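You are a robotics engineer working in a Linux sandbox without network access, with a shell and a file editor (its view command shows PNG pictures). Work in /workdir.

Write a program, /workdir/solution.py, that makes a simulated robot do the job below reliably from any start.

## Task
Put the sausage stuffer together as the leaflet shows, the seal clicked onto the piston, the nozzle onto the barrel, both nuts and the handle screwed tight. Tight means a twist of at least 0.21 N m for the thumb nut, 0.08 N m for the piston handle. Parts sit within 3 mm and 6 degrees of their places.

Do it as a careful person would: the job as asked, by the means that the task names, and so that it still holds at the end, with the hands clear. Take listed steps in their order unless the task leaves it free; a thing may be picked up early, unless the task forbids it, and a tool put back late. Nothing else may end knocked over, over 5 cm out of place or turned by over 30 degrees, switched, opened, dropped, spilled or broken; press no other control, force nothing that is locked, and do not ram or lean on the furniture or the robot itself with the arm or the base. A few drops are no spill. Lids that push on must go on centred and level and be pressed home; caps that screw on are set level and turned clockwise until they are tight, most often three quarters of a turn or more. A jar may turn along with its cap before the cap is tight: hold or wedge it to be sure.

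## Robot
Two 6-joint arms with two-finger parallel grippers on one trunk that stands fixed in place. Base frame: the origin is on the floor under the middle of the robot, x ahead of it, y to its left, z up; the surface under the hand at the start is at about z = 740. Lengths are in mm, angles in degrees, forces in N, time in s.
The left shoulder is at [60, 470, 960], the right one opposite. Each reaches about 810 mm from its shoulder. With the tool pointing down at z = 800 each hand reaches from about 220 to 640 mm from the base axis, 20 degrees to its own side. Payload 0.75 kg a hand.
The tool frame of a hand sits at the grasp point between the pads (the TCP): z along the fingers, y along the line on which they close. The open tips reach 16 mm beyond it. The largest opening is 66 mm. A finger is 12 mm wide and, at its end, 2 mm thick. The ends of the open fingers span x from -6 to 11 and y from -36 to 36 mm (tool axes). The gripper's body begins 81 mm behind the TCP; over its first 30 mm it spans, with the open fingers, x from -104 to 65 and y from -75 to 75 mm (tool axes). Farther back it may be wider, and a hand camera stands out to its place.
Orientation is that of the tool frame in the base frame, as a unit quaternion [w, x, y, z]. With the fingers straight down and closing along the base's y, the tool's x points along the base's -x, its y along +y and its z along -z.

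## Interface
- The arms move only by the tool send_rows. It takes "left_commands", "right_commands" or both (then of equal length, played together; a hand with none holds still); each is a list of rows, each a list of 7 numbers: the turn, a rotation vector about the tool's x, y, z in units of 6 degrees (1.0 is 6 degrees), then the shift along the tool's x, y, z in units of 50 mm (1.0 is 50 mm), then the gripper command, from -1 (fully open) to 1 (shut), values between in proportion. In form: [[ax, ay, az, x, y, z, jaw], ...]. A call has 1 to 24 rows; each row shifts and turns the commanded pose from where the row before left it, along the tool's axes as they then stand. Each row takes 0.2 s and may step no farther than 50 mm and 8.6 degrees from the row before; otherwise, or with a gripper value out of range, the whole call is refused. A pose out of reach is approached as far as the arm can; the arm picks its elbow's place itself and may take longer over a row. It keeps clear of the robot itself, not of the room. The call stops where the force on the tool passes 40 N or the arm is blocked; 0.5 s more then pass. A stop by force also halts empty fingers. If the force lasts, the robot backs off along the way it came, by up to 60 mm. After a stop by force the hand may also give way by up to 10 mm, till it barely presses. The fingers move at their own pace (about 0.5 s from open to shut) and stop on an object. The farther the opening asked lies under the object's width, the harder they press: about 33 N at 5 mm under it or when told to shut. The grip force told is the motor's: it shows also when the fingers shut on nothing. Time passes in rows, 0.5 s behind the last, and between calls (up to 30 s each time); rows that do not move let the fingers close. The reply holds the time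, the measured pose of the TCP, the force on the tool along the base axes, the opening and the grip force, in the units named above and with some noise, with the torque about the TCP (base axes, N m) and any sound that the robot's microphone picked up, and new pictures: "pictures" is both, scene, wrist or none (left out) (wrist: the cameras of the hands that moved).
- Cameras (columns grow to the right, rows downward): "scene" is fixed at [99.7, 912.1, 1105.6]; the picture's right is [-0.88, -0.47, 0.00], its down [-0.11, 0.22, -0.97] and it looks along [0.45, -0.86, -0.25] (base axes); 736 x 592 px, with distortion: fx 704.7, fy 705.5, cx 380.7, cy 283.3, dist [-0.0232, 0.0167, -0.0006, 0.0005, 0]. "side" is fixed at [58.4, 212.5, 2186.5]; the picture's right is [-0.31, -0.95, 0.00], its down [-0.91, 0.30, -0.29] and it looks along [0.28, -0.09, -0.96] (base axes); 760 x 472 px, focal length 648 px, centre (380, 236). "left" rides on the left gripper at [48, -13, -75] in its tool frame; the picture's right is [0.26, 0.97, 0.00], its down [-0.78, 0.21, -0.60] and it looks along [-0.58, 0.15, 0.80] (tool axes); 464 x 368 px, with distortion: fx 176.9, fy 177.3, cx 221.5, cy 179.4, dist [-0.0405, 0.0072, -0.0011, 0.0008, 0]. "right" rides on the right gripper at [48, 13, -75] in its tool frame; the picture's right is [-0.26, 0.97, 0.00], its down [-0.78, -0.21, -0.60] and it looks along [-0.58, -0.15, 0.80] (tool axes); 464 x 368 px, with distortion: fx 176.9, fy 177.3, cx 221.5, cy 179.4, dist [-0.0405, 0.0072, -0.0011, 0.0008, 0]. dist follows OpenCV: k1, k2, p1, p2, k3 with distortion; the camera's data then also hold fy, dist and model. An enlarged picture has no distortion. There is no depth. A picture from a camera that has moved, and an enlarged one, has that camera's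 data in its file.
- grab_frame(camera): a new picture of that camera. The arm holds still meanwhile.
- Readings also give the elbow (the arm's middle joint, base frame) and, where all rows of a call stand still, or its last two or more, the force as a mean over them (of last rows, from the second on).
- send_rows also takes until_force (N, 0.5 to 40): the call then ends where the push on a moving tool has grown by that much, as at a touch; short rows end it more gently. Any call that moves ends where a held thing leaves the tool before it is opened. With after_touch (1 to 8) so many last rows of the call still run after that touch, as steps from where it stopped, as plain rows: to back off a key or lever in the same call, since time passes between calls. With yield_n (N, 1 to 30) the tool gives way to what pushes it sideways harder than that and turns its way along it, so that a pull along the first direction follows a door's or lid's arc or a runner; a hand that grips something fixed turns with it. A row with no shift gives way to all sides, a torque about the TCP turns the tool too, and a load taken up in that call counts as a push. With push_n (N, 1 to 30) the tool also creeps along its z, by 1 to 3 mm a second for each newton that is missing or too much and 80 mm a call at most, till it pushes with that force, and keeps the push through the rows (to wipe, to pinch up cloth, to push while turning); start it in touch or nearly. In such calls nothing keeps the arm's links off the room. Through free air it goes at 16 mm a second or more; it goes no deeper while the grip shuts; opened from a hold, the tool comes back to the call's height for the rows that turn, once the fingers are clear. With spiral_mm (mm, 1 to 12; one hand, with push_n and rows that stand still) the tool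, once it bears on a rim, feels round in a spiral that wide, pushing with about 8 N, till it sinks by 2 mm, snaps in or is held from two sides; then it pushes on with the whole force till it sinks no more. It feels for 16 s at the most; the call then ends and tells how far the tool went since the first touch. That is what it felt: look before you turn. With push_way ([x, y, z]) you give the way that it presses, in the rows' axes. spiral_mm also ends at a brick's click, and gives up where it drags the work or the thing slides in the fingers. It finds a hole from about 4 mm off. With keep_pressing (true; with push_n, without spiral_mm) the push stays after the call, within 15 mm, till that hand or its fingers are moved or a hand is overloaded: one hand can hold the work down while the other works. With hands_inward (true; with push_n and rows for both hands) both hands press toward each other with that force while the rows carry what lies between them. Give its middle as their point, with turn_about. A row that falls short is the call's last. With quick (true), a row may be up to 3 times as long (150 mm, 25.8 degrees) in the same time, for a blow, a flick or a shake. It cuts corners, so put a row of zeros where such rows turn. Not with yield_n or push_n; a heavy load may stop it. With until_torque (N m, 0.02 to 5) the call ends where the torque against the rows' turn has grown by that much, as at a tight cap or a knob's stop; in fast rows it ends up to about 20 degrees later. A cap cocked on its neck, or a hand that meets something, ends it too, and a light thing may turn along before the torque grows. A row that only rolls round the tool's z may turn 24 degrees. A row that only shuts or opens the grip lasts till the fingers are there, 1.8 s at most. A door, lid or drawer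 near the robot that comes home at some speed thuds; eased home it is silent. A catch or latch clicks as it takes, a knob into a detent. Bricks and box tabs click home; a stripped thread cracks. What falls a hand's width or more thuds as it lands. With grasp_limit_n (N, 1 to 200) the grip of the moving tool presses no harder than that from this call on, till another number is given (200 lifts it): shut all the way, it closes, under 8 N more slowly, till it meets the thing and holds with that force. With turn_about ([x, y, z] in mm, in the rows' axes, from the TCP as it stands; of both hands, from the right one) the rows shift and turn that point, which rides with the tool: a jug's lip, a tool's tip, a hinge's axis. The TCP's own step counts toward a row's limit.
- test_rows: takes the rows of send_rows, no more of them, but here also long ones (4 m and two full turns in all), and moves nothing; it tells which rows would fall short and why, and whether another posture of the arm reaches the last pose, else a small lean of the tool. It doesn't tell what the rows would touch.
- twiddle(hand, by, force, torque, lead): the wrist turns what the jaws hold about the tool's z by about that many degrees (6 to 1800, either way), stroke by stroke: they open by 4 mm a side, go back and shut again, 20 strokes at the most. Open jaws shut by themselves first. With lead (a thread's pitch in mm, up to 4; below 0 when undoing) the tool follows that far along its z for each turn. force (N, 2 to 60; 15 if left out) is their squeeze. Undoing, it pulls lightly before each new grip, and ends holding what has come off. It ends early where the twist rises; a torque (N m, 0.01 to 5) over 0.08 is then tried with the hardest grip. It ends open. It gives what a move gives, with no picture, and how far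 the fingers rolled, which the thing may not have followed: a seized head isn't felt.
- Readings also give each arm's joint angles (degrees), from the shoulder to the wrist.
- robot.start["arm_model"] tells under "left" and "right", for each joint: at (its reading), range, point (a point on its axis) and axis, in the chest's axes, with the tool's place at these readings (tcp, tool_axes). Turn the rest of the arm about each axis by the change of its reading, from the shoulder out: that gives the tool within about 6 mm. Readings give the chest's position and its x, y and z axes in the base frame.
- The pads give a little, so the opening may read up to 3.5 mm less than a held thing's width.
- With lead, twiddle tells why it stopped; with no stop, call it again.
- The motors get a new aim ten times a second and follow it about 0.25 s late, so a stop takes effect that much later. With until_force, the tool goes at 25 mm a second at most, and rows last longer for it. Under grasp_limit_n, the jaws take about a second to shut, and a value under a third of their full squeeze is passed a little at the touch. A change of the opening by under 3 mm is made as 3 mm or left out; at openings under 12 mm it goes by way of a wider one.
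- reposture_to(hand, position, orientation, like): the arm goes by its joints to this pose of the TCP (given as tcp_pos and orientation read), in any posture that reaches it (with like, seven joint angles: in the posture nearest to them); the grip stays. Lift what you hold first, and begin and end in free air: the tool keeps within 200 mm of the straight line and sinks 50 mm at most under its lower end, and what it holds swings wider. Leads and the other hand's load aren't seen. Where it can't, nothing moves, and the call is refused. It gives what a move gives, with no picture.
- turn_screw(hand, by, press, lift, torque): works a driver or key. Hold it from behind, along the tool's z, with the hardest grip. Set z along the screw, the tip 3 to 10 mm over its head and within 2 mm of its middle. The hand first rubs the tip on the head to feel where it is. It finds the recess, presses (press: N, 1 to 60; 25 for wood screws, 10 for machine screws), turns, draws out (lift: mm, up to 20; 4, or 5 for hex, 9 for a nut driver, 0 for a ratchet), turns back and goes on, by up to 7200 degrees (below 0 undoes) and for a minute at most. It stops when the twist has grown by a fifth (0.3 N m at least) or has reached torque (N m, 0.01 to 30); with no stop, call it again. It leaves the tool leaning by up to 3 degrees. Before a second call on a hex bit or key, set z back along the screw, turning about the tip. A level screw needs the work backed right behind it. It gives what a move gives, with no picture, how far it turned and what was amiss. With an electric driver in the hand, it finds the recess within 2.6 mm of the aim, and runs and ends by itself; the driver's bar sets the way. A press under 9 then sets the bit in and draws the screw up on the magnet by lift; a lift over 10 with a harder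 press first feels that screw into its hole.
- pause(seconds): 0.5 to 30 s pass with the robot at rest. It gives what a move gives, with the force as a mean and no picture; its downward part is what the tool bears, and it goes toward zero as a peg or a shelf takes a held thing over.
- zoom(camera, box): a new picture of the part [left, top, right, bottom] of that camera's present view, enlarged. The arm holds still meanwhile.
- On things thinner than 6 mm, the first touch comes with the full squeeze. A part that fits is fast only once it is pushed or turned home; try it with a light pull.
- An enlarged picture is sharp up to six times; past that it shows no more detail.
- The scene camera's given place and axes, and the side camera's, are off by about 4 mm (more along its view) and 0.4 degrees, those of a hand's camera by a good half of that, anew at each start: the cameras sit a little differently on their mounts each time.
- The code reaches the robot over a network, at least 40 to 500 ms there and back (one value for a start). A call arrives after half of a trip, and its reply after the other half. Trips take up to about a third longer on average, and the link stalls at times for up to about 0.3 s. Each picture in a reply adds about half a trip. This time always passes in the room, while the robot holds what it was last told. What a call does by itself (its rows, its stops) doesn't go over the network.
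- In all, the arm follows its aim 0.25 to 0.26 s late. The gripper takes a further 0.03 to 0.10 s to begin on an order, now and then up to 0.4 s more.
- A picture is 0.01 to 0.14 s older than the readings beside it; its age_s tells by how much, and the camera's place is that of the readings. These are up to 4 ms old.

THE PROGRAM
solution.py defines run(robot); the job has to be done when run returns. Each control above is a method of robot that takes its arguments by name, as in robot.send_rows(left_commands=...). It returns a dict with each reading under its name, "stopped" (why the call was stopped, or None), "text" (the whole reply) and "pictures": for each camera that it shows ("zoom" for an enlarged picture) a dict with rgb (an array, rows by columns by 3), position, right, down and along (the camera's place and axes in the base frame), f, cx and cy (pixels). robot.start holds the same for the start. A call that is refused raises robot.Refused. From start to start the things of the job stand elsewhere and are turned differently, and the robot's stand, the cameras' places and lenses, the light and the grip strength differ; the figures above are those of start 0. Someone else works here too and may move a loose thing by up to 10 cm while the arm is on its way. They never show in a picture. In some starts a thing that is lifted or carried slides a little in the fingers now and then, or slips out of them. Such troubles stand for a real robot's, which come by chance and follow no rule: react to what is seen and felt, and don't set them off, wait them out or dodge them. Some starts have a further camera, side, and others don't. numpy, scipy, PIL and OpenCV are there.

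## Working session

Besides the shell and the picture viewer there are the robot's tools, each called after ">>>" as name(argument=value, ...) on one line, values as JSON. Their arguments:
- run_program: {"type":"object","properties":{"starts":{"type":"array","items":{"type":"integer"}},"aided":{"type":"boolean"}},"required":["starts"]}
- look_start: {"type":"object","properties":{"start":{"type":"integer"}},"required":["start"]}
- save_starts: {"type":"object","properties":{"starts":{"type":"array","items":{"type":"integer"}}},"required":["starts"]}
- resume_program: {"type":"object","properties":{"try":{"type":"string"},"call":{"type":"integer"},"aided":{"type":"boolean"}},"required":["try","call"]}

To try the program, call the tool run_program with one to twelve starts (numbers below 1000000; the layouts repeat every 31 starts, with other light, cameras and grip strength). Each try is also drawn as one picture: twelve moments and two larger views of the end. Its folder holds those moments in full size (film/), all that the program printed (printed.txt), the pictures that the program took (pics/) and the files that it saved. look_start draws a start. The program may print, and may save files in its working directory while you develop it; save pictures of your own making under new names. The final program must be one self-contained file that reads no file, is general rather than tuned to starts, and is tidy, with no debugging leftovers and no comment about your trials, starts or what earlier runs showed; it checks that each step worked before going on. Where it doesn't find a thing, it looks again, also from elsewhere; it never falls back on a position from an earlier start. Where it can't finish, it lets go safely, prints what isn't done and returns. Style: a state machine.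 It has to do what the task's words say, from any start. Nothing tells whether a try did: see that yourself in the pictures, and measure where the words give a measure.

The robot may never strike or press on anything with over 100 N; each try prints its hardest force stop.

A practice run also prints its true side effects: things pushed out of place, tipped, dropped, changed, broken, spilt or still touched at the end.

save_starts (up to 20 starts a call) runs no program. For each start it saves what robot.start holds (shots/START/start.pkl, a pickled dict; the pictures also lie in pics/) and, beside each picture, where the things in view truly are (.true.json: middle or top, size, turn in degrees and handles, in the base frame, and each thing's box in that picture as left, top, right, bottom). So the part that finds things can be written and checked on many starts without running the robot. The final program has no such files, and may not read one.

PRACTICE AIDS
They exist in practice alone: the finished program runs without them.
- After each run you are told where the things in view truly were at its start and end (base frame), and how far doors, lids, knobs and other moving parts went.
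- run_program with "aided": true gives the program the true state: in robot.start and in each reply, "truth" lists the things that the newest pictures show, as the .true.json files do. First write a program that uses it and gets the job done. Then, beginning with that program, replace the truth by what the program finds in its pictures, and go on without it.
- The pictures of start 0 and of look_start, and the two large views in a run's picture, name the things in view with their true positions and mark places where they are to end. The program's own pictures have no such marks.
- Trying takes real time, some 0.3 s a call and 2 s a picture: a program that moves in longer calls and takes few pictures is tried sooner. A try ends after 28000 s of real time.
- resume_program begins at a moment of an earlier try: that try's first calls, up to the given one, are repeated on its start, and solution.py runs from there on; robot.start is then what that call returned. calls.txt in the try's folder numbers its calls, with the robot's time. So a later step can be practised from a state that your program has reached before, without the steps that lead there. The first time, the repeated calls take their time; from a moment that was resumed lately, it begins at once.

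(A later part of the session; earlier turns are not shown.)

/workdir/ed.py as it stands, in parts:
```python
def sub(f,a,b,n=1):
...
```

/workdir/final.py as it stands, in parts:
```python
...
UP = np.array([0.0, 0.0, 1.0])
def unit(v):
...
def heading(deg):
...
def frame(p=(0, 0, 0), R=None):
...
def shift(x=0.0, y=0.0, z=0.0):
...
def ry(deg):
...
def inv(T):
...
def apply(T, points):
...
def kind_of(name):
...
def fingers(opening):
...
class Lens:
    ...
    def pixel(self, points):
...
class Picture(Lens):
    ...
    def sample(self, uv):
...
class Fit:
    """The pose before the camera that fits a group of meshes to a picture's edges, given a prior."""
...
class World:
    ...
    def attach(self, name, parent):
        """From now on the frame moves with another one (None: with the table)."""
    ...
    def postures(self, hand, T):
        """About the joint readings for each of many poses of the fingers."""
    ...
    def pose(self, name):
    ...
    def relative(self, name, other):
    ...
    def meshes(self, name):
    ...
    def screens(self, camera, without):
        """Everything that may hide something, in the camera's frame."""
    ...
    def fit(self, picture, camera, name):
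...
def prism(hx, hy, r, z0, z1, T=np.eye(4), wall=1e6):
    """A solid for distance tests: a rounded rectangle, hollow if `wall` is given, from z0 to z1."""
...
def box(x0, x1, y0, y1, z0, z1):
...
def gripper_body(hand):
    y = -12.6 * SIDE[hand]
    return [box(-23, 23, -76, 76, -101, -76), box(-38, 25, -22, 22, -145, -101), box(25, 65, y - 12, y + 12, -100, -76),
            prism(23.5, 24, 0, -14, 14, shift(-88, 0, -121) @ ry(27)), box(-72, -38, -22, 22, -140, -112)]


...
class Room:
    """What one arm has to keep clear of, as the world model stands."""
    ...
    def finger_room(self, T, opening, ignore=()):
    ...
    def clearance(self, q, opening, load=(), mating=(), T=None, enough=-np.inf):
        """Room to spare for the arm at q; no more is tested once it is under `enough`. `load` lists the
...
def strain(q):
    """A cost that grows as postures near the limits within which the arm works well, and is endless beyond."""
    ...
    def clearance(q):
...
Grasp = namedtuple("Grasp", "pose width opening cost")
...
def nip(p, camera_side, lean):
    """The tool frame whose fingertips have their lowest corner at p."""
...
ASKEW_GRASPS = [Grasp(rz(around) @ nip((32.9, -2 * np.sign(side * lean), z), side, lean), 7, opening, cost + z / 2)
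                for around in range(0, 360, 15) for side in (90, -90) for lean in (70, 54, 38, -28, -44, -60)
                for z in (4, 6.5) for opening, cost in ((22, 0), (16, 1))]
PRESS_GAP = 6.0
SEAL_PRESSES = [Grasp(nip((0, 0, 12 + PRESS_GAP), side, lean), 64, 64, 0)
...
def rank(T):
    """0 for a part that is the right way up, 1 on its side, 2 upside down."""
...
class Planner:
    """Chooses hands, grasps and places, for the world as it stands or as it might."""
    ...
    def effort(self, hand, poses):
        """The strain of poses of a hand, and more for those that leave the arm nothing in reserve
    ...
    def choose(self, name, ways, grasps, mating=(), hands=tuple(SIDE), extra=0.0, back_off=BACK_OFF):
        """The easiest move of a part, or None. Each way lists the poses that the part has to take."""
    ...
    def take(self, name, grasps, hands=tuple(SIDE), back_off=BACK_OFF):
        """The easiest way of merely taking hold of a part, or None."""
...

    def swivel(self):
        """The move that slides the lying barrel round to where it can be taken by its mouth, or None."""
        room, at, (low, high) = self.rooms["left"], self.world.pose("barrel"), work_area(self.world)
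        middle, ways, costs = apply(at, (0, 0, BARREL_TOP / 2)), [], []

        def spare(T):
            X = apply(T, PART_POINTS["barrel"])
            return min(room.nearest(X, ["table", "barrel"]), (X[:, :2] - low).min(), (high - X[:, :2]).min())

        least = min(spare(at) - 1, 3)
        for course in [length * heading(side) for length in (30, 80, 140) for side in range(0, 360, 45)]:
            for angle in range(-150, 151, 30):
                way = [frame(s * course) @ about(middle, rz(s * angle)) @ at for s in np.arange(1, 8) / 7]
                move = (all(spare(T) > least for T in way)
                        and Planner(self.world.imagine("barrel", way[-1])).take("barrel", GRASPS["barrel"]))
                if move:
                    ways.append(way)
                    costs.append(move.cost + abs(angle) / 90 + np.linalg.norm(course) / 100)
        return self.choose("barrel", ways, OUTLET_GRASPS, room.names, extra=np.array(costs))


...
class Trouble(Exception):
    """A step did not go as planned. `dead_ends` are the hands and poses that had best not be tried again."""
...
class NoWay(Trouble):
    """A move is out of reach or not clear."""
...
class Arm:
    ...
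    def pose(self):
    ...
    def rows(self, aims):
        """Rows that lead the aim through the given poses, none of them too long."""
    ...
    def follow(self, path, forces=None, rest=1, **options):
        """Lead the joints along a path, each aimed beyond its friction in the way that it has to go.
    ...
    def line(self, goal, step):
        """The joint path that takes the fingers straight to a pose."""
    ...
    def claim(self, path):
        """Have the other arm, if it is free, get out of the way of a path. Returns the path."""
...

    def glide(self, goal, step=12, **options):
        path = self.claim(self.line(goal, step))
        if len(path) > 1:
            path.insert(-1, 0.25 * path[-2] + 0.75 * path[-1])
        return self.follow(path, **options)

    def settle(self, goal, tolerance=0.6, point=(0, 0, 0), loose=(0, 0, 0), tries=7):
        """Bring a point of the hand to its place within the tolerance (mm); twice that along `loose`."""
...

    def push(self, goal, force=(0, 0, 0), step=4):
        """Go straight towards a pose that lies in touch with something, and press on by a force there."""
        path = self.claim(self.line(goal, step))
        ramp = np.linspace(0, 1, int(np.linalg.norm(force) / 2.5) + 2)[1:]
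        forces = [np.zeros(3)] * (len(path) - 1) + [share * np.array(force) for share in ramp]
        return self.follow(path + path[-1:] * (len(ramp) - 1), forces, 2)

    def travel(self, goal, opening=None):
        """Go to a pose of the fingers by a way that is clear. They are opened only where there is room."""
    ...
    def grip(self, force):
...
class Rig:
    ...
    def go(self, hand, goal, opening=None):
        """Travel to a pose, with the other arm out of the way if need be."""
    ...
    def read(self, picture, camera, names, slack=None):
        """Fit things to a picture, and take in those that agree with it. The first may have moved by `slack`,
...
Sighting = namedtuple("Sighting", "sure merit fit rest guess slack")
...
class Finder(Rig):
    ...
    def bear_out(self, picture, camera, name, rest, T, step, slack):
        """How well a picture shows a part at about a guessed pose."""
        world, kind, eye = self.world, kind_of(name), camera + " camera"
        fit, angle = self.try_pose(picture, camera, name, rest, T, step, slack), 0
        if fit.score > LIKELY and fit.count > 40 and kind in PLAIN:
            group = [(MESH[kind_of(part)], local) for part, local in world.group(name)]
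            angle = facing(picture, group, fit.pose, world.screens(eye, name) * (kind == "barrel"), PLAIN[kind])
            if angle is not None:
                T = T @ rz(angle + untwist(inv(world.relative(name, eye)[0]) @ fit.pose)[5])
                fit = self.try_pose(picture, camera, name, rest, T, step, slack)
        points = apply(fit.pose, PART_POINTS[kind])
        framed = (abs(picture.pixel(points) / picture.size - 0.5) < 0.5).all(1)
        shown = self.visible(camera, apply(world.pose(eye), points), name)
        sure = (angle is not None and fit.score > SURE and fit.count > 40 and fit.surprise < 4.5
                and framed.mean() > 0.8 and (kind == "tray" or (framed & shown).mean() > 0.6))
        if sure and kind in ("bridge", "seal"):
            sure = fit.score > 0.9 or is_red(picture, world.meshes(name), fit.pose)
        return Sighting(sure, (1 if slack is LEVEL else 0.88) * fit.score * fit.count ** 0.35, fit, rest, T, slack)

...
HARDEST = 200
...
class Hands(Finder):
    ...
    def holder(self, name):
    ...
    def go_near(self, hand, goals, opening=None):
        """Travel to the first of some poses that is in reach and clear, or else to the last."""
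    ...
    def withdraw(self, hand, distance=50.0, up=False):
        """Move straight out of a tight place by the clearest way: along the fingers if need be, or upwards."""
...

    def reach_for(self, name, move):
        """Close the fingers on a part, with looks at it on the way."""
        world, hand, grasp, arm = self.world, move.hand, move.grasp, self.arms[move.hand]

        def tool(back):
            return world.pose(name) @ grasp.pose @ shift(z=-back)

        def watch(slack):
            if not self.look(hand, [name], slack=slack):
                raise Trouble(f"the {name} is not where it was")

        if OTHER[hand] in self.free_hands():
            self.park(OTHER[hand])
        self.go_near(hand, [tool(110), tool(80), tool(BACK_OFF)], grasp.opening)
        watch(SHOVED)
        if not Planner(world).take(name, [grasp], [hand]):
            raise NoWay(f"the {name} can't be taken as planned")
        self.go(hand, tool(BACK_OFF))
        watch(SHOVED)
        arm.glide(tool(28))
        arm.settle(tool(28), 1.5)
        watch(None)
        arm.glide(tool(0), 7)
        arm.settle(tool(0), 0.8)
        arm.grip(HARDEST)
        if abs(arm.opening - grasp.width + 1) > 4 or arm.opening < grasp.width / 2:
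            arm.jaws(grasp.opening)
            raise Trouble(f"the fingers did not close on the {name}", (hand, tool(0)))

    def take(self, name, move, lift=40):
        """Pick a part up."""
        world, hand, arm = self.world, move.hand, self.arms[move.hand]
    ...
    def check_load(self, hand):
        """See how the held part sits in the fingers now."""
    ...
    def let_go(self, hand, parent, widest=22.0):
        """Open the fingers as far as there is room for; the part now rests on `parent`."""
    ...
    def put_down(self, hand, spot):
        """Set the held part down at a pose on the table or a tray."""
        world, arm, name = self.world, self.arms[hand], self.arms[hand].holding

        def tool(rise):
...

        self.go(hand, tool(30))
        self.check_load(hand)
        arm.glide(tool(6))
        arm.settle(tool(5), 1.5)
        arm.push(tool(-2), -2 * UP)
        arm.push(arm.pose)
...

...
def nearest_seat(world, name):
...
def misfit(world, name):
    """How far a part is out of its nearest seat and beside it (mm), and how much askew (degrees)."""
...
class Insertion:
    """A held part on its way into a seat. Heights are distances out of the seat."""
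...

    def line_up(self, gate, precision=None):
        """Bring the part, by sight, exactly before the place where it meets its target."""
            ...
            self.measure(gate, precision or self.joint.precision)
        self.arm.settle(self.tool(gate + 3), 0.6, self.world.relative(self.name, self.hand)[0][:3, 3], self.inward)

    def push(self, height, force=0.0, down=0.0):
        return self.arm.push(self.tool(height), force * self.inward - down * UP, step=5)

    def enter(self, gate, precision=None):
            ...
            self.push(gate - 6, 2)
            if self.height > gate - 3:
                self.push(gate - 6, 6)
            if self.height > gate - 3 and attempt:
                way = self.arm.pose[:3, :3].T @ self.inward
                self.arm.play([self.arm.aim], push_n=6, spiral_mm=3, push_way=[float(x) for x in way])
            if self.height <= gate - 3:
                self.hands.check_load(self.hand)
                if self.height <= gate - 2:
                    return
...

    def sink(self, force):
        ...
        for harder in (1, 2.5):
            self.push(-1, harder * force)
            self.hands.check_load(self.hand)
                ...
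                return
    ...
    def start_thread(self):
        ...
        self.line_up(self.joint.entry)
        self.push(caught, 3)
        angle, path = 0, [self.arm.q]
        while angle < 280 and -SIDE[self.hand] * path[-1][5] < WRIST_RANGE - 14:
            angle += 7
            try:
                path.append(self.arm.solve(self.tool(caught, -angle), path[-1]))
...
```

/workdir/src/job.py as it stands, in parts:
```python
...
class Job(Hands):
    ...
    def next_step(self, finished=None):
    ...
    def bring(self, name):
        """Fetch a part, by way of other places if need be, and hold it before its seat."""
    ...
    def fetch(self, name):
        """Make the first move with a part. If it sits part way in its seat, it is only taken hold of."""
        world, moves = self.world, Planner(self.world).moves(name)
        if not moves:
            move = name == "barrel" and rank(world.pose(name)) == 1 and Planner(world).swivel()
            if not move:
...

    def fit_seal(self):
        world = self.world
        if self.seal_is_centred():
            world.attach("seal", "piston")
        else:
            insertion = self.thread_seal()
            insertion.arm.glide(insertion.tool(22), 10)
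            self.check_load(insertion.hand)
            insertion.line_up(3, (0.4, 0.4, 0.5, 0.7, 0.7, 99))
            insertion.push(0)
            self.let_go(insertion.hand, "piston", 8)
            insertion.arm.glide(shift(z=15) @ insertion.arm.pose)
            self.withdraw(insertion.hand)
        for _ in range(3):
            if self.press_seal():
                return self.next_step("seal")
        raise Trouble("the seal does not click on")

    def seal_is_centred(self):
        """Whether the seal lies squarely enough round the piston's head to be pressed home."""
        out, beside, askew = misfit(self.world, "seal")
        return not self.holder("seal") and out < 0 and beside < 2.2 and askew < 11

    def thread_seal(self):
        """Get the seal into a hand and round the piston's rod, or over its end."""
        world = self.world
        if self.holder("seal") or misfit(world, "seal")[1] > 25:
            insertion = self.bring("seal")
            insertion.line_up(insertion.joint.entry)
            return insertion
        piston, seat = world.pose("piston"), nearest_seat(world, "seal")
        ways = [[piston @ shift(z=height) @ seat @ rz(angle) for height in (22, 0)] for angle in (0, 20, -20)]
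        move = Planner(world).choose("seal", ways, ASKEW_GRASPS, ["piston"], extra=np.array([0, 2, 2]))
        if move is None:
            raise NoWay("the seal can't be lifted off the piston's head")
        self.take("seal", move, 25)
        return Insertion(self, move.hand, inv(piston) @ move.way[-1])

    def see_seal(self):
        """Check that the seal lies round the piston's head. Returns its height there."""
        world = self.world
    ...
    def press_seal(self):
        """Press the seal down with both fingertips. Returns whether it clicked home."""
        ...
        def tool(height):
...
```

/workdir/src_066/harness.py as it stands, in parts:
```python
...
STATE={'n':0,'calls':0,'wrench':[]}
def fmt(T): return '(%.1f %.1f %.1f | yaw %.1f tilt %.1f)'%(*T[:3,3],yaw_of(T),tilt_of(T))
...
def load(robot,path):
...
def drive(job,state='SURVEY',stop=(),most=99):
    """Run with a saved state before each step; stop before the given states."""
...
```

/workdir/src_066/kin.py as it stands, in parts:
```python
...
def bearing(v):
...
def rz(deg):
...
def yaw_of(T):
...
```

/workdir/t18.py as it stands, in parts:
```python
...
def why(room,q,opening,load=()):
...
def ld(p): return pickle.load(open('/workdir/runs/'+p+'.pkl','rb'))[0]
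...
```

```bash
cd /workdir; for f in runs/06[0-7]*/log.txt runs/05*/log.txt runs/04[4-9]*/log.txt; do awk '/push\(0,\) seal/{a=$0; getline; while($0 !~ /^ SEAL|TROUBLE/ && (getline)>0){}; print FILENAME, a, "=>", $0}' $f; done | sed 's/runs.//; s/.log.txt//; s/push(0,) seal//; s/open.*call [0-9]*  *=>/=>/' | cut -c1-200
```

```text
060_start34    h 0.3 (0.0 0.9 0.3 | yaw 0.2 tilt 0.2) F [ 0.4 -0.1  0.6] =>  SEAL (-0.3 0.1 9.3 | yaw -59.8 tilt 0.2)
061_start45    h 0.5 (0.1 -0.6 0.5 | yaw -0.4 tilt 0.3) F [-2.6  0.6  1. ] =>  SEAL (-0.1 0.2 9.2 | yaw -160.4 tilt 0.1)
062_start49    h -0.6 (-0.6 0.1 -0.6 | yaw -60.9 tilt 0.2) F [-3.   0.1  1. ] =>  SEAL (-0.0 -0.4 9.2 | yaw 139.2 tilt 0.1)
063_start86    h 0.6 (1.1 -0.1 0.6 | yaw -1.4 tilt 0.2) F [-0.8 -1.1  1. ] =>  SEAL (0.0 -0.3 9.2 | yaw 98.6 tilt 0.1)
064_start49    h -0.5 (-0.0 0.2 -0.5 | yaw -0.6 tilt 0.1) F [-3.2 -0.3  0.9] =>  SEAL (-0.1 -0.2 9.2 | yaw -160.7 tilt 0.2)
065_start34    h 0.4 (0.3 -0.1 0.4 | yaw -0.1 tilt 0.1) F [-1.1  1.4  1.2] =>  SEAL (0.2 -0.0 9.3 | yaw -60.1 tilt 0.2)
066_start59    h 1.0 (1.4 1.0 1.0 | yaw -0.0 tilt 0.2) F [-2.4 -0.5  2.5] =>  SEAL (0.1 -0.0 9.2 | yaw -80.1 tilt 0.1)
067_start2012    h 0.4 (0.5 -0.7 0.4 | yaw 0.2 tilt 0.1) F [-2.  -0.5  2.2] =>  SEAL (-0.3 0.0 9.2 | yaw 40.2 tilt 0.1)
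067_start2013    h 2.8 (2.6 -0.8 2.8 | yaw -0.2 tilt 0.5) F [-1.3  0.4  1.1] =>  SEAL (0.9 -0.6 14.5 | yaw -19.8 tilt 10.5)
067_start2014    h 1.2 (0.8 0.1 1.2 | yaw 0.1 tilt 0.2) F [0.9 0.1 0.7] =>  SEAL (0.3 0.0 9.3 | yaw 140.1 tilt 0.1)
067_start2015    h 1.5 (1.0 1.1 1.5 | yaw -0.2 tilt 0.3) F [-0.7  0.3  2.5] =>  SEAL (-0.2 -0.2 9.1 | yaw -20.2 tilt 0.1)
067_start2016    h 2.2 (-0.5 0.6 2.2 | yaw -0.4 tilt 0.1) F [-0.8 -0.1  0.5] =>  SEAL (0.1 0.3 9.3 | yaw 119.6 tilt 0.1)
067_start2017    h 1.1 (-0.1 -0.1 1.1 | yaw -0.2 tilt 0.2) F [0.5 0.1 0.5] =>  SEAL (0.2 -0.1 9.4 | yaw 79.6 tilt 0.0)
067_start2018    h 2.0 (-2.0 -0.9 2.0 | yaw -0.7 tilt 0.4) F [-1.3  0.9  0.8] =>  SEAL (0.6 -0.2 14.2 | yaw 159.2 tilt 10.0)
067_start2019    h 1.0 (-0.2 0.3 1.0 | yaw 0.0 tilt 0.1) F [-2.8  0.7  1.2] =>  SEAL (-0.2 0.3 9.2 | yaw 180.0 tilt 0.1)
067_start2020    h -0.6 (-0.4 0.3 -0.6 | yaw 2.8 tilt 0.1) F [-1.4 -0.6  1. ] =>  SEAL (0.3 0.2 9.3 | yaw -37.1 tilt 0.1)
067_start2021    h 0.7 (-0.5 0.6 0.7 | yaw -0.2 tilt 0.3) F [-0.7  0.5  1.1] =>  SEAL (0.3 0.0 9.0 | yaw 139.7 tilt 0.2)
067_start2022    h -0.3 (-0.1 0.2 -0.3 | yaw -0.1 tilt 0.3) F [-1.2 -0.8  1.3] =>  SEAL (-0.1 0.0 9.4 | yaw -20.1 tilt 0.1)
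067_start2023    h -0.2 (-0.8 0.1 -0.2 | yaw -7.7 tilt 0.1) F [-0.4  0.4  1.5] =>  SEAL (0.8 0.6 8.7 | yaw -47.7 tilt 1.4)
059_start1003    h 0.5 (-0.8 -0.9 0.5 | yaw -53.8 tilt 0.3) F [-0.   0.4  1.2] =>  SEAL (0.1 0.3 9.4 | yaw -13.8 tilt 0.2)
044_start34    h 0.6 (0.0 -0.4 0.6 | yaw -14.4 tilt 0.1) F [-2.2  1.3  1. ] =>  SEAL (-0.1 -0.3 9.3 | yaw 105.6 tilt 0.1)
044_start43    h 0.2 (0.3 -0.3 0.2 | yaw -28.7 tilt 0.1) F [-1.7 -0.3  0.9] =>  SEAL (-0.2 -0.7 8.7 | yaw 91.3 tilt 0.0)
044_start45    h 0.6 (-0.2 -0.3 0.6 | yaw -0.2 tilt 0.1) F [-2.  -0.2  1.2] =>  SEAL (-0.0 -0.1 9.3 | yaw 119.8 tilt 0.2)
044_start47    h 0.8 (-0.3 0.8 0.8 | yaw 0.2 tilt 0.1) F [-1.7 -1.1  1.4] =>  SEAL (-0.3 -0.3 9.3 | yaw -79.8 tilt 0.1)
044_start48    h 1.1 (-0.1 0.8 1.1 | yaw 0.2 tilt 0.2) F [-1.4  0.3  3.6] =>  SEAL (-0.0 -0.1 13.4 | yaw 20.2 tilt 8.7)
044_start49    h 0.6 (-0.0 -0.8 0.6 | yaw 0.3 tilt 0.1) F [-2.2 -1.9  1.1] =>  SEAL (0.3 0.1 9.3 | yaw -39.6 tilt 0.1)
044_start51    h 0.5 (0.2 -0.2 0.5 | yaw 0.9 tilt 0.1) F [-1.  -0.2  0.4] =>  SEAL (0.1 0.2 9.4 | yaw 141.1 tilt 0.0)
044_start56    h 0.4 (0.4 -0.2 0.4 | yaw 0.2 tilt 0.2) F [0.5 0.3 0.9] =>  SEAL (0.3 -0.2 9.3 | yaw 140.2 tilt 0.0)
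044_start59    h 0.2 (-0.4 0.1 0.2 | yaw 0.5 tilt 0.2) F [-0.4 -0.   0.6] =>  SEAL (-0.3 -0.1 9.2 | yaw -99.6 tilt 0.1)
044_start60    h 1.1 (0.5 0.9 1.1 | yaw -42.1 tilt 0.3) F [-1.7  1.   1. ] =>  SEAL (0.2 0.2 9.3 | yaw 137.9 tilt 0.1)
044_start61    h 1.4 (0.4 0.3 1.4 | yaw -0.0 tilt 0.3) F [-2.  -0.2  0.9] =>  SEAL (0.1 0.3 9.3 | yaw 139.9 tilt 0.1)
044_start86    h -0.1 (-0.5 -0.1 -0.1 | yaw -1.4 tilt 0.2) F [-1.9 -1.   1. ] =>  SEAL (-0.2 0.0 9.2 | yaw -1.4 tilt 0.1)
045_start62    h 1.0 (0.5 0.1 1.0 | yaw -13.6 tilt 0.1) F [-3.3 -0.2  0.8] =>  SEAL (-0.1 0.2 9.3 | yaw 86.5 tilt 0.1)
045_start63    h 1.5 (1.0 0.8 1.5 | yaw 0.8 tilt 0.2) F [-0.5  0.2  2.6] =>  SEAL (-0.4 -0.0 9.3 | yaw -59.2 tilt 0.0)
045_start64    h 0.2 (0.2 0.1 0.2 | yaw -0.3 tilt 0.1) F [-1.7 -1.   1.4] =>  SEAL (0.2 0.1 9.4 | yaw 19.7 tilt 0.0)
045_start67    h -0.8 (1.2 -1.1 -0.8 | yaw 0.1 tilt 0.2) F [-0.4 -0.7  1.8] =>  SEAL (-0.1 -0.2 9.3 | yaw -179.9 tilt 0.0)
045_start69    h -0.4 (0.1 0.3 -0.4 | yaw -0.2 tilt 0.2) F [0.4 0.  0.4] =>  SEAL (-0.1 0.1 9.3 | yaw 99.9 tilt 0.0)
045_start70    h 0.4 (-0.3 -0.6 0.4 | yaw -0.1 tilt 0.1) F [-1.4  0.1  0.8] =>  SEAL (-0.1 0.1 9.3 | yaw 179.9 tilt 0.1)
045_start71    h -0.1 (0.2 0.0 -0.1 | yaw -0.1 tilt 0.2) F [ 0.4 -0.2  0.8] =>  SEAL (-0.0 -0.1 9.3 | yaw 99.9 tilt 0.1)
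045_start74    h 0.5 (-0.2 -0.7 0.5 | yaw -1.6 tilt 0.0) F [0.4 0.5 0.7] =>  SEAL (-0.2 0.1 9.3 | yaw -81.6 tilt 0.1)
```

```bash
cd /workdir; cat > t53.py <<'EOF'
from t18 import *
j=ld('067_start2013/state_254'); W=j.world
for n in W.parts:
    if 'camera' not in n: print(n,fmt(W.pose(n)))
n='seal'; P=Planner(W); print(W.pose(n)[:3,2], W.dead_ends, misfit(W,'seal'), W.parents['seal'])
m=P.take(n,ASKEW_GRASPS); print(m and (m.hand,m.cost,fmt(W.pose(n)@m.grasp.pose)))
hand='right'; room=P.rooms[hand]; rows=[]
for g in ASKEW_GRASPS:
    T=W.pose(n)@g.pose; ap=np.array([T@shift(z=-b) for b in (0,22,45)]); e=P.effort(hand,ap).max()
    if np.isfinite(e) and g.opening==16:
        q=W.postures(hand,T); rows.append((-room.clearance(q,g.opening,T=T),e,fmt(T),np.round(g.pose[:3,3],0),why(room,q,g.opening)))
for r in sorted(rows,key=lambda r:r[0])[:12]: print('%.1f %.1f'%r[:2],*r[2:])
EOF
python3 t53.py | head -60
```

```text
base (447.2 -238.2 740.0 | yaw 62.5 tilt 0.0)
left tray (501.7 107.9 739.9 | yaw 179.8 tilt 0.2)
barrel (447.3 -237.9 758.8 | yaw 63.1 tilt 0.0)
nozzle (472.1 -188.8 780.8 | yaw 62.9 tilt 0.1)
first nut (389.4 259.2 740.0 | yaw 0.7 tilt 8.1)
right tray (499.1 -497.7 739.9 | yaw -172.0 tilt 0.1)
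piston (587.4 -511.8 744.1 | yaw 38.3 tilt 0.1)
bridge (482.9 -500.7 743.8 | yaw 8.0 tilt 0.1)
handle (324.5 -347.1 740.0 | yaw 101.2 tilt 0.1)
second nut (376.1 -488.3 744.0 | yaw -7.6 tilt 0.0)
seal (589.8 -512.2 760.2 | yaw 10.9 tilt 11.8)
[ 0.2  -0.05  0.98] [] (np.float64(-0.9425669147152576), np.float64(2.377605912812094), np.float64(11.711339836183168)) piston
('right', np.float64(11.685285512071305), '(596.2 -479.1 780.3 | yaw -18.2 tilt 131.7)')
-1.3 3.7 (596.2 -479.1 780.3 | yaw -18.2 tilt 131.7) [ 9. 33. 19.] fing:seal 2 body:bridge 9 arm:piston 72
-0.7 1.1 (562.4 -502.5 788.5 | yaw -148.0 tilt 113.7) [-30.  17.  22.] fing:seal -0 body:bridge 1 arm:bridge 55
-0.7 0.8 (560.6 -511.3 788.4 | yaw -137.4 tilt 110.7) [-33.   8.  22.] fing:seal -0 body:bridge 1 arm:right tray 51
-0.7 0.7 (560.7 -510.1 788.5 | yaw 122.7 tilt 114.5) [-33.   9.  22.] fing:seal -0 body:table 11 arm:base 7
-0.6 2.0 (566.2 -494.5 788.1 | yaw -158.3 tilt 116.5) [-25.  24.  22.] fing:seal 0 body:bridge 5 arm:bridge 57
-0.5 1.1 (561.0 -519.0 788.0 | yaw 132.8 tilt 117.2) [-34.   1.  22.] fing:seal 0 body:table 16 arm:base 27
-0.4 1.9 (563.5 -527.5 787.0 | yaw 142.8 tilt 119.4) [-33.  -8.  22.] fing:seal 0 body:bridge 9 arm:bridge 62
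-0.4 3.7 (572.0 -487.7 787.3 | yaw -168.3 tilt 118.9) [-18.  29.  22.] fing:seal 0 body:bridge 8 arm:bridge 63
-0.3 2.6 (604.9 -480.8 781.0 | yaw 152.6 tilt 121.0) [17. 30. 22.] fing:piston -0 body:table 17 arm:barrel 55
-0.3 0.7 (609.2 -483.5 782.6 | yaw 149.6 tilt 136.9) [20. 27. 24.] fing:piston -0 body:piston 12 arm:piston 62
-0.3 0.7 (604.7 -480.8 778.4 | yaw -29.5 tilt 130.9) [17. 30. 19.] fing:piston 0 body:bridge 7 arm:base 66
0.1 3.0 (590.5 -547.1 777.9 | yaw 4.4 tilt 130.6) [ -9. -33.  19.] fing:piston 0 body:table 17 arm:piston 77
```

```bash
cd /workdir; grep -n "def tool_frame" -A8 src/kin.py; cat > t53.py <<'EOF'
from t18 import *
j=ld('067_start2013/state_254'); W=j.world
n='seal'; P=Planner(W)
hand='right'; room=P.rooms[hand]; rows=[]
hi=bearing(-W.locals['seal'][:3,2]*[1,1,0])-yaw_of(W.locals['seal']); print(hi)
for around in range(-90,91,15):
 for side in (90,-90):
  for lean in (70,62,54,46,38,-28,-36,-44,-52,-60):
   for z in (4,6.5):
    for op in (16,19,22):
     for t in (0,2,5,8):
      for r in (32.9,34.5):
        G=rz(around+hi) @ nip((r, -t * np.sign(side * lean), z), side, lean)
        T=W.pose(n)@G; q=W.postures(hand,T)
        if np.isfinite(strain(q)):
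            c=room.clearance(q,op,T=T,enough=1)
            if c>1: rows.append((-c,around,side,lean,z,op,t,r,strain(q)))
print(len(rows))
for r in sorted(rows)[:25]: print(np.round(r,1))
EOF
python3 t53.py | head -60
```

```text
201:def tool_frame(p, camera_side, lean=0.0):
202-    """Tool at p, fingers down, its x (the camera's side) towards the bearing `camera_side`.
203-    With `lean` the gripper's body leans over to the camera's side (below 0: away from it)."""
204-    return frame(p) @ rz(camera_side) @ ry(lean) @ rx(180)
154.80110057668554
20
[ -2.2  15.  -90.  -52.    6.5  16.    0.   34.5   0. ]
[-1.8 15.  90.  54.   6.5 16.   0.  34.5  0.6]
[-1.5  0.  90.  62.   6.5 16.   2.  34.5  0.7]
[ -1.4  15.  -90.   62.    6.5  16.    0.   34.5   0.6]
[-1.4  0.  90.  62.   6.5 16.   0.  34.5  0.7]
[ -1.4  15.  -90.  -52.    4.   19.    0.   34.5   0. ]
[-1.4  0.  90.  62.   4.  16.   0.  32.9  0.7]
[-1.4  0.  90.  62.   4.  19.   0.  34.5  0.7]
[-1.3  0.  90.  62.   4.  16.   2.  34.5  0.7]
[ -1.3  15.  -90.  -52.    4.   16.    0.   32.9   0. ]
[ -1.3  15.  -90.  -52.    6.5  16.    2.   34.5   0. ]
[ -1.3  75.   90.  -60.    6.5  16.    0.   32.9   2.6]
[ -1.3  75.   90.  -60.    6.5  19.    0.   34.5   2.6]
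[ -1.2  15.  -90.  -52.    4.   16.    2.   34.5   0. ]
[-1.2 15.  90.  54.   4.  16.   0.  34.5  0.6]
[ -1.1 -15.   90.   62.    6.5  16.    0.   34.5   0.7]
[-1.1  0.  90.  62.   6.5 19.   0.  34.5  0.7]
[ -1.   15.  -90.  -52.    6.5  19.    0.   34.5   0. ]
[ -1.   75.   90.  -60.    6.5  16.    2.   34.5   2.6]
[-1.  15.  90.  54.   4.  19.   0.  34.5  0.6]
```

```bash
cd /workdir; sed -n 150,219p src/world.py; sed -n 165,231p src/see.py; grep -h "push(3.5" runs/0[4-6]*/log.txt | awk '{print $5}' | sort -n | tr '\n' ' '; echo; grep -h "push(6, 3)" runs/0[4-6]*/log.txt | awk '{print $6}' | sort -n | tr '\n' ' '; echo; grep -h "push(-1, [0-9.]*) \(barrel\|piston\|bridge\)" runs/04[4-9]*/log.txt runs/0[56]*/log.txt | sed 's/.*push(-1, \([0-9.]*\)) \([a-z]*\) h \([-0-9.]*\).*F \[\(.*\)\].*/\2 \1 \3 \4/' | awk '{print $1,$2,$NF}' | sort -k1,2 -k3n | awk '{k=$1" "$2; a[k]=a[k]" "$3} END{for(k in a) print k":"a[k]}'
```

```text
        L = inv(S) @ T
        return L, J - carry(L) @ K

    def doubt(self, name, other=None, pivot=np.eye(4)):
        """The uncertainty of one frame (at `pivot`) against another."""
        J = carry(pivot) @ self.relative(name, other)[1]
        return np.sqrt(np.diag(J @ self.P @ J.T))

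    def nudge(self, dx):
        for name, slot in self.slots.items():
            if name.endswith("wrist"):
                self.errors[name.split()[0]] += dx[slot]
            else:
                self.locals[name] = self.locals[name] @ twist(dx[slot])

    def update(self, name, other, measured, information, gradient, noise):
        """Take in a measured pose of one frame in another."""
        applied = np.zeros(len(self.P))
        for _ in range(3):
            T, J = self.relative(name, other)
            gain = self.P @ J.T @ np.linalg.inv(np.eye(6) + information @ (J @ self.P @ J.T + noise))
            dx = gain @ (information @ (untwist(inv(T) @ measured) + J @ applied) + gradient)
            self.nudge(dx - applied)
            applied = dx
        self.P = self.P - gain @ information @ J @ self.P
        self.P = (self.P + self.P.T) / 2

    def rides_on(self, name, carrier):
        return name is not None and (name == carrier or self.rides_on(self.parents.get(name), carrier))

    def footing(self, name):
        """The part at the bottom of the stack that a part is in; None if a hand holds it."""
        if name not in self.parts:
            return None
        return name if self.parents[name] is None else self.footing(self.parents[name])

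    def group(self, name):
        """The parts that move with a frame, with their poses in it."""
        back = inv(self.pose(name))
        return [(part, back @ self.pose(part)) for part in self.parts if self.rides_on(part, name)]

    def meshes(self, name):
        return fingers(self.openings[name]) if name in SIDE else [(MESH[kind_of(name)], np.eye(4))]

    def screens(self, camera, without):
        """Everything that may hide something, in the camera's frame."""
        back = inv(self.pose(camera))
        found = [(mesh, back @ self.pose(name) @ local) for name in self.parts + list(SIDE)
                 if name != without and kind_of(name) != "tray" for mesh, local in self.meshes(name)]
        for hand in SIDE:
            if not camera.startswith(hand):
                points = chain(hand, self.joints[hand])[1]
                found.append((GRIPPER_MESH[hand], back @ self.pose(hand)))
                found += [(LINK_MESH, back @ frame(a, swing(UP, b - a))) for a, b in zip(points[1:3], points[2:4])]
        return found

    def expect(self, name, camera):
        """A thing's expected pose before a camera, its uncertainty, and the part of that due to the picture."""
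        T, J = self.relative(name, camera)
        ray = T[:3, :3].T @ T[:3, 3]
        noise = np.diag(np.square([0.12, 0.12, 0.12, 0.1, 0.1, 0.1]))
        noise[:3, :3] += np.outer(ray, ray) * 0.006 ** 2
        return T, J @ self.P @ J.T + noise, noise

    def fit(self, picture, camera, name):
        T, covariance, _ = self.expect(name, camera)
        return Fit(picture, self.meshes(name), T, covariance, self.screens(camera, name))

    def accept(self, camera, name, fit):
        self.update(name, camera, fit.pose, fit.information, fit.gradient, self.expect(name, camera)[2])
    if len(outline) > 200:
        outline = Outline(picture, group, T0, screens, spacing=len(outline) / 45)
    if len(outline) < 12:
        return T0
    J = outline.project(T0)[2]
    prior, pixels = np.linalg.inv(covariance), J.T @ J / len(J)
    spread = math.sqrt(np.trace(pixels @ covariance))
    if spread < 0.8:
        return T0
    d = RANDOM.multivariate_normal(np.zeros(6), 1.7 * covariance, int(np.clip(300 * spread, 500, 4000)))
    top = int(np.clip(np.log2(spread / 2), 0, 3))
    for level in [*range(top, 0, -1), min(top, 1), 0, 0]:
        score = outline.scores(T0, T0 @ twists(d), level) - 0.004 * np.einsum("ij,jk,ik->i", d, prior, d)
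        best = d[np.argsort(-score)[:30]]
        jitter = np.linalg.inv(pixels / (0.7 * 2 ** level) ** 2 + 4 * prior)
        d = np.r_[best, np.repeat(best, 16, 0) + RANDOM.multivariate_normal(np.zeros(6), jitter, 16 * len(best))]
    return T0 @ twist(best[0])


class Fit:
    """The pose before the camera that fits a group of meshes to a picture's edges, given a prior."""

    def __init__(self, picture, group, T0, covariance, screens=()):
        prior, T = np.linalg.inv(covariance), search(picture, group, T0, covariance, screens)
        self.information, self.gradient = np.zeros((6, 6)), np.zeros(6)
        self.score, self.count, self.spread = 0.0, 0, 0.0
        for step, sigma in enumerate((1.5, 1.2, 1.0, 0.7, 0.5, 0.5)):
            if step % 3 == 0:
                outline = Outline(picture, group, T, screens)
            if len(outline) < 12:
                break
            offset, weight, J = outline.match(T, sigma)
            known, d = untwist(inv(T0) @ T), np.zeros(6)
            for _ in range(4):
                w = weight / (1 + ((offset - J @ d) / (1.2 * sigma)) ** 2) ** 2 / (2.5 * sigma) ** 2
                H, g = J.T @ (w[:, None] * J), J.T @ (w * offset)
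                d = np.linalg.solve(H + prior, g - prior @ known)
            T = T @ twist(d)
            self.information, self.gradient = H, g - H @ d
        else:
            self.score, self.count = float(outline.scores(T, T[None], 0)[0]), len(outline)
            self.spread = math.sqrt(np.trace(J.T @ J @ covariance) / len(J))
        self.pose = T
        known = untwist(inv(T0) @ T)
        self.surprise = math.sqrt(known @ prior @ known)

    @property
    def convincing(self):
        """The wider the search was (`spread`, in pixels), the better the edges have to agree."""
        return (self.count >= 20 and self.surprise < 6 and self.score > 0.4 + 0.01 * min(self.spread, 15)
                and self.score * math.sqrt(self.count) > 2 + 1.2 * math.log1p(self.spread))


def facing(picture, group, T, screens, beyond):
    """The turn about its axis at which a nearly symmetric part agrees best with a picture; None if in doubt.
    Only what lies `beyond` that far from the axis tells."""
    turns = np.arange(-9, 351, 2.0)
    for level in (0, 1):
        evidence = []
        for near in turns.reshape(-1, 10):
            middle = T @ rz(near.mean())
            outline = Outline(picture, group, middle, screens, beyond=beyond)
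            evidence += list((outline.scores(middle, T @ np.array([rz(a) for a in near]), level) - 0.2) * len(outline))
        best = turns[np.argmax(evidence)]
        if max(evidence) > np.array(evidence)[abs(wrap(turns - best)) > 25].max() + 9 + 3 * level:
            return best
    return None
4.6 4.9 5.0 5.1 5.2 5.2 5.2 5.3 5.3 5.3 5.3 5.3 5.3 5.4 5.4 5.4 5.4 5.5 5.5 5.5 5.6 5.6 5.6 5.6 5.6 5.7 5.7 5.7 5.8 5.8 5.9 5.9 6.1 6.1 6.3 6.6 6.7 
3.2 6.8 6.8 6.9 6.9 7.0 7.0 7.0 7.0 7.0 7.0 7.1 7.1 7.1 7.1 7.1 7.1 7.1 7.1 7.2 7.2 7.2 7.2 7.2 7.2 7.2 7.2 7.2 7.2 7.2 7.3 7.3 7.3 7.3 7.3 7.3 7.3 7.3 7.3 7.3 7.3 7.4 7.4 7.4 7.4 7.4 7.4 7.4 7.4 7.5 7.5 7.5 7.5 7.5 7.5 7.5 7.5 7.5 7.6 7.6 7.6 7.6 7.6 7.6 7.6 7.6 7.7 7.7 7.7 7.7 7.7 7.8 7.8 7.9 7.9 8.0 8.0 8.3 
bridge 3: -1.8 1.6 2.5 3.5 3.6 4.1 4.4 4.4 5.1 5.3 5.4 5.6 5.6 5.6 6.1 6.2 6.5 6.6 6.7 6.8 6.9 7.5 7.6 7.7 7.9 8.1 8.3 9.4 9.6 9.8 10.3
barrel 3: -8.1 -0.4 -0. 1.1 1.3 2.1 2.2 2.3 2.7 2.8 3. 3.2 3.4 3.5 3.6 4.1 4.1 4.2 4.7 5.4 5.6 5.7 6. 6.2 6.2 6.2 6.3 6.3 6.6 7. 7.1 7.2 7.9 9.2 9.3 9.7 10.3
piston 5: 2.9 2.9 3.4 3.8 4.1 4.1 4.2 4.5 4.6 4.7 4.7 5.2 5.6 6.2 6.4 6.4 6.4 6.6 6.8 7. 7.5 7.8 8. 8.3 8.4 8.6 8.7 9. 9.4 10.1 10.8
barrel 7.5: -2.5
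```

```bash
cd /workdir; cat ed.py; cat > e7.py <<'EOF'
from ed import sub
# gripper plate
sub('room','''    return [box(-23, 23, -76, 76, -101, -76), box(-38, 25, -22, 22, -145, -101), box(25, 65, y - 12, y + 12, -100, -76),
            prism(23.5, 24, 0, -14, 14, shift(-88, 0, -121) @ ry(27)), box(-72, -38, -22, 22, -140, -112)]''',
'''    return [box(-23, 23, -76, 76, -101, -76), box(-29, 29, -45, 45, -101, -97), box(-38, 25, -22, 22, -145, -101),
            box(25, 65, y - 12, y + 12, -100, -76), box(-72, -38, -22, 22, -140, -112),
            prism(23.5, 24, 0, -14, 14, shift(-88, 0, -121) @ ry(27))]''')
# stops
sub('arm','''    def glide(self, goal, step=12, **options):
        path = self.claim(self.line(goal, step))
        if len(path) > 1:
            path.insert(-1, 0.25 * path[-2] + 0.75 * path[-1])
        return self.follow(path, **options)
''','''    def glide(self, goal, step=12):
        """Go straight to a pose through free air."""
        path = self.claim(self.line(goal, step))
        if len(path) > 1:
            path.insert(-1, 0.25 * path[-2] + 0.75 * path[-1])
        if not self.follow(path) and self.rig.reply["stopped"]:
            raise Trouble(f"the {self.hand} hand has met something", (self.hand, goal))
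''')
sub('arm','''    def push(self, goal, force=(0, 0, 0), step=4):''','''    def push(self, goal, force=(0, 0, 0), step=4, **options):''')
sub('arm','''forces, 2)

    def travel''','''forces, 2, **options)

    def travel''')
# insertion
sub('fitting','''    def line_up(self, gate, precision=None):''','''    def settle(self, height, tolerance):
        self.arm.settle(self.tool(height), tolerance, self.world.relative(self.name, self.hand)[0][:3, 3], self.inward)

    def line_up(self, gate, precision=None):''')
sub('fitting','''        self.arm.settle(self.tool(gate + 3), 0.6, self.world.relative(self.name, self.hand)[0][:3, 3], self.inward)

    def push(self, height, force=0.0, down=0.0):
        return self.arm.push(self.tool(height), force * self.inward - down * UP, step=5)
''','''        self.settle(gate + 3, 0.6)

    def push(self, height, force=0.0, down=0.0, **options):
        self.arm.push(self.tool(height), force * self.inward - down * UP, step=5, **options)

    def hangs(self, gate):
        """Whether the part has stopped at about a height, allowing for what the hand gives under its push."""
        return self.height + max(-self.arm.force @ self.inward, 0) / 3 > gate - 3.5
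''')
sub('fitting','''            if self.height > gate - 3:
                self.push(gate - 6, 6)
            if self.height > gate - 3 and attempt:''','''            if self.hangs(gate):
                self.push(gate - 6, 6)
            if self.hangs(gate) and attempt:''')
sub('fitting','''            if self.height <= gate - 3:
                self.hands.check_load(self.hand)
                if self.height <= gate - 2:''','''            if not self.hangs(gate):
                self.hands.check_load(self.hand)
                if self.height <= gate - 2:''')
sub('fitting','''            self.push(-1, harder * force)''','''            self.push(-1, harder * force, until_force=12 + 6 * harder)''')
sub('fitting','''        self.push(caught, 3)
        angle''','''        self.push(caught, 3)
        if self.height < caught - 1:
            self.arm.push(self.tool(self.joint.entry + 6))
            raise Trouble(f"the {self.name} has missed its stud")
        angle''')
# put down
sub('hands','''        self.go(hand, tool(30))
        self.check_load(hand)
        arm.glide(tool(6))''','''        self.go_near(hand, [tool(80), tool(55), tool(30)])
        self.check_load(hand)
        self.go(hand, tool(30))
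        self.check_load(hand)
        arm.glide(tool(6))''')
sub('hands','''        arm.push(tool(-2), -2 * UP)''','''        arm.push(tool(-2), -2 * UP, until_force=20)''')
sub('hands','''    def reach_for(self, name, move):
        """Close the fingers on a part, with looks at it on the way."""''','''    def approach(self, name, move):
        """Bring the fingers to their place at a part, with looks at it on the way."""''')
sub('hands','''        arm.settle(tool(0), 0.8)
        arm.grip(HARDEST)
''','''        arm.settle(tool(0), 0.8)

    def reach_for(self, name, move):
        """Close the fingers on a part."""
        grasp, arm = move.grasp, self.arms[move.hand]
        self.approach(name, move)
        arm.grip(HARDEST)
''')
sub('hands','''f"the fingers did not close on the {name}", (hand, tool(0)))''','''f"the fingers did not close on the {name}", (move.hand, arm.pose))''')
# nut colour
sub('see','''def facing(picture''','''def is_inverted(picture, T):
    """Whether a picture shows a nut's brass collar where the pose T before the camera has its black top."""
    ring = apply(T, np.array([7 * heading(angle) + 19.7 * UP for angle in range(0, 360, 30)]))
    tones = picture.sample(picture.pixel(ring)[None])[0]
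    return unit(T[:3, 3]) @ T[:3, 2] < -0.3 and np.median(tones[:, 1] / tones[:, 2]) > 1.35


def facing(picture''')
sub('world','''        return Fit(picture, self.meshes(name), T, covariance, self.screens(camera, name))''',
'''        fit = Fit(picture, self.meshes(name), T, covariance, self.screens(camera, name))
        if kind_of(name) == "nut" and is_inverted(picture, fit.pose):
            fit.score = 0.0
        return fit''')
sub('find','''        return Sighting(sure,''','''        if sure and kind == "nut":
            sure = not is_inverted(picture, fit.pose)
        return Sighting(sure,''')
# side relays
sub('plan','''    def swivel(self):''','''    def detour(self, name):
        """Like `moves`, for a part on its side that can't be righted where it lies: it is first laid elsewhere."""
        spots = [T for T in self.spots(name, any_way_up=True) if rank(T) == 1 and T[0, 3] > 330]
        return self.moves(name, 3, self, np.array(spots)) if spots and rank(self.world.pose(name)) == 1 else []

    def swivel(self):''')
sub('job','''        world, moves = self.world, Planner(self.world).moves(name)
''','''        world, planner = self.world, Planner(self.world)
        moves = planner.moves(name) or planner.detour(name)
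''')
sub('job','''rank(world.pose(name)) == 1 and Planner(world).swivel()''','''rank(world.pose(name)) == 1 and planner.swivel()''')
# seal
sub('plan','''PRESS_GAP = 6.0''','''# Places for the shut fingers, outside the seal and inside it, from which they can nudge it towards its -x.
SEAL_NUDGES = [Grasp(rz(around) @ nip((x, 0, 4.5), side, lean), 0, 0, abs(around) / 10 + cost)
               for x, cost in ((48, 0), (53, 1), (-21, 0), (-18, 1)) for around in (0, 20, -20)
               for side in (90, -90) for lean in (70, 62, 54, 38, -28, -44, -52)]
PRESS_GAP = 6.0''')
s=open('src/job.py').read()
a=s.index('    def fit_seal(self):'); b=s.index('    def see_seal(self):')
s=s[:a]+'''    def fit_seal(self):
        if self.holder("seal") or misfit(self.world, "seal")[1] > 25:
            insertion = self.bring("seal")
            insertion.line_up(insertion.joint.entry)
            self.lay_seal(insertion)
        elif not self.seal_is_centred():
            self.centre_seal()
        self.world.attach("seal", "piston")
        for _ in range(3):
            if self.press_seal():
                return self.next_step("seal")
        raise Trouble("the seal does not click on")

    def seal_is_centred(self):
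        """Whether the seal lies squarely enough round the piston's head to be pressed home."""
        out, beside, askew = misfit(self.world, "seal")
        return out < 0 and beside < 2 and askew < 11

    def lay_seal(self, insertion):
        """Lower the seal, which is round the piston's rod, onto its head."""
        insertion.arm.glide(insertion.tool(22), 10)
        self.check_load(insertion.hand)
        insertion.line_up(3, (0.4, 0.4, 0.5, 0.7, 0.7, 99))
        insertion.push(0)
        insertion.settle(0, 1)
        self.let_go(insertion.hand, "piston", 8)
        insertion.arm.glide(shift(z=15) @ insertion.arm.pose)
        self.withdraw(insertion.hand)

    def centre_seal(self):
        """Lift a seal that lies askew on the piston's head and lay it down again, or else nudge it."""
        piston, seat = self.world.pose("piston"), nearest_seat(self.world, "seal")
        ways = [[piston @ shift(z=height) @ seat @ rz(angle) for height in (22, 0)] for angle in (0, 20, -20)]
        move = Planner(self.world).choose("seal", ways, ASKEW_GRASPS, ["piston"], extra=np.array([0, 2, 2]))
        if move is None:
            return self.nudge_seal()
        self.take("seal", move, 25)
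        self.lay_seal(Insertion(self, move.hand, inv(piston) @ move.way[-1]))

    def nudge_seal(self):
        """Push the seal towards the piston's middle with the shut fingers."""
        world = self.world
        off = (world.pose("seal") - world.pose("piston"))[:3, 3] * (1, 1, 0)
        turn = rz(bearing(off) - yaw_of(world.pose("seal")))
        move = Planner(world).take("seal", [g._replace(pose=turn @ g.pose) for g in SEAL_NUDGES])
        if move is None:
            raise NoWay("there is no room to centre the seal")
        self.approach("seal", move)
        arm, room = self.arms[move.hand], Room(world, move.hand)
        start, others = arm.pose, set(room.names) - {"seal"}
        free = next((x for x in range(15) if room.finger_room(frame(-x * unit(off)) @ start, 0, others) < 0), 15)
        arm.push(frame(-(free + 2) * unit(off) - off) @ start, step=2)
        arm.push(start)
        self.withdraw(move.hand)

'''+s[b:]
open('src/job.py','w').write(s)
EOF
python3 e7.py; grep -n "glide(" src/*.py | grep -v "^src/arm" | cut -c1-140
```

```text
def sub(f,a,b,n=1):
    p='/workdir/src/'+f+'.py'; s=open(p).read()
    assert s.count(a)>=1,(f,a)
    assert n==0 or s.count(a)==n,(f,a,s.count(a))
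    open(p,'w').write(s.replace(a,b))
src/fitting.py:85:            self.arm.glide(self.tool(gate + gap_left))
src/fitting.py:182:            arm.glide(self.upright(screw.rise))
src/fitting.py:188:        arm.glide(goal)
src/hands.py:61:        arm.glide(tool(28))
src/hands.py:64:        arm.glide(tool(0), 7)
src/hands.py:117:        arm.glide(tool(6))
src/hands.py:150:            arm.glide(shift(z=6) @ T @ held)
src/job.py:232:        insertion.arm.glide(insertion.tool(22), 10)
src/job.py:238:        insertion.arm.glide(shift(z=15) @ insertion.arm.pose)
src/job.py:295:        arm.glide(tool(20))
```

```bash
cd /workdir; cat > rs.sh <<'EOF'
#!/bin/bash
# rs.sh rundir call STATE 'stop tuple' most [extra python]
cat > /workdir/solution.py <<EOT
import sys; sys.path.insert(0,'/workdir/src')
from harness import *
def run(robot):
    job=load(robot,'/workdir/runs/$1/state_$2.pkl'); job.troubles=Counter()
    ${6:-pass}
    drive(job,'$3',stop=$4,most=$5)
EOT
EOF
chmod +x rs.sh; ./rs.sh 067_start2013 254 SEAL "('PISTON',)" 4
```

```text
(no output)
```

>>> resume_program(try="067_start2013", call=254)

```text
start 2013: the program ran to its end; ended at 530 s after 96 calls; force stops 0; side effects: none; picture: runs/070_start2013/film.png
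truly, at the start (base frame, mm): stuffer base middle [510.0, -179.0, 826.0], turned 101.0 degrees; stuffer barrel middle [558.0, 172.0, 799.0], turned -90.0 degrees; stuffer piston middle [587.0, -505.0, 836.0], turned 8.0 degrees; guide bridge middle [484.0, -496.0, 751.0], turned -82.0 degrees; sausage nozzle middle [437.0, 37.0, 764.0], turned -90.0 degrees; piston seal middle [550.0, -415.0, 750.0], turned 103.0 degrees; thumb nut middle [384.0, 264.0, 751.0], turned -89.0 degrees; thumb nut middle [377.0, -484.0, 754.0], turned 83.0 degrees; piston handle middle [324.0, -344.0, 755.0], turned -78.0 degrees; parts tray middle [495.0, 112.0, 752.0], turned -90.0 degrees; parts tray middle [498.0, -493.0, 745.0], turned -82.0 degrees
truly, at the end (base frame, mm): stuffer base middle [446.0, -233.0, 826.0], turned 153.0 degrees; stuffer barrel middle [453.0, -219.0, 814.0], turned 153.0 degrees; stuffer piston middle [596.0, -507.0, 836.0], turned 6.0 degrees; guide bridge middle [484.0, -495.0, 751.0], turned -82.0 degrees; sausage nozzle middle [492.0, -140.0, 781.0], turned 153.0 degrees; piston seal middle [596.0, -507.0, 758.0], turned 123.0 degrees; thumb nut middle [384.0, 264.0, 751.0], turned -89.0 degrees; thumb nut middle [377.0, -484.0, 754.0], turned 83.0 degrees; piston handle middle [324.0, -344.0, 755.0], turned -78.0 degrees; parts tray middle [498.0, -493.0, 745.0], turned -82.0 degrees; fennel shaker middle [745.0, -527.0, 786.0], turned -90.0 degrees; parmesan shaker middle [745.0, -603.0, 786.0], turned -90.0 degrees; oregano shaker middle [745.0, -451.0, 786.0], turned -90.0 degrees; parts tray middle [745.0, -565.0, 745.0], turned -90.0 degrees; chili shaker middle [745.0, -679.0, 786.0], turned -90.0 degrees; checked napkin middle [811.0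, -249.0, 764.0], its own corners [[716.0, -263.0, 741.0], [767.0, -166.0, 740.0], [850.0, -179.0, 741.0], [838.0, -380.0, 743.0]], 24% lying open
SEAL
trouble: there is no room to centre the seal
RECOVER
SEAL
PISTON
not done: piston, bridge, first nut, second nut, handle
```

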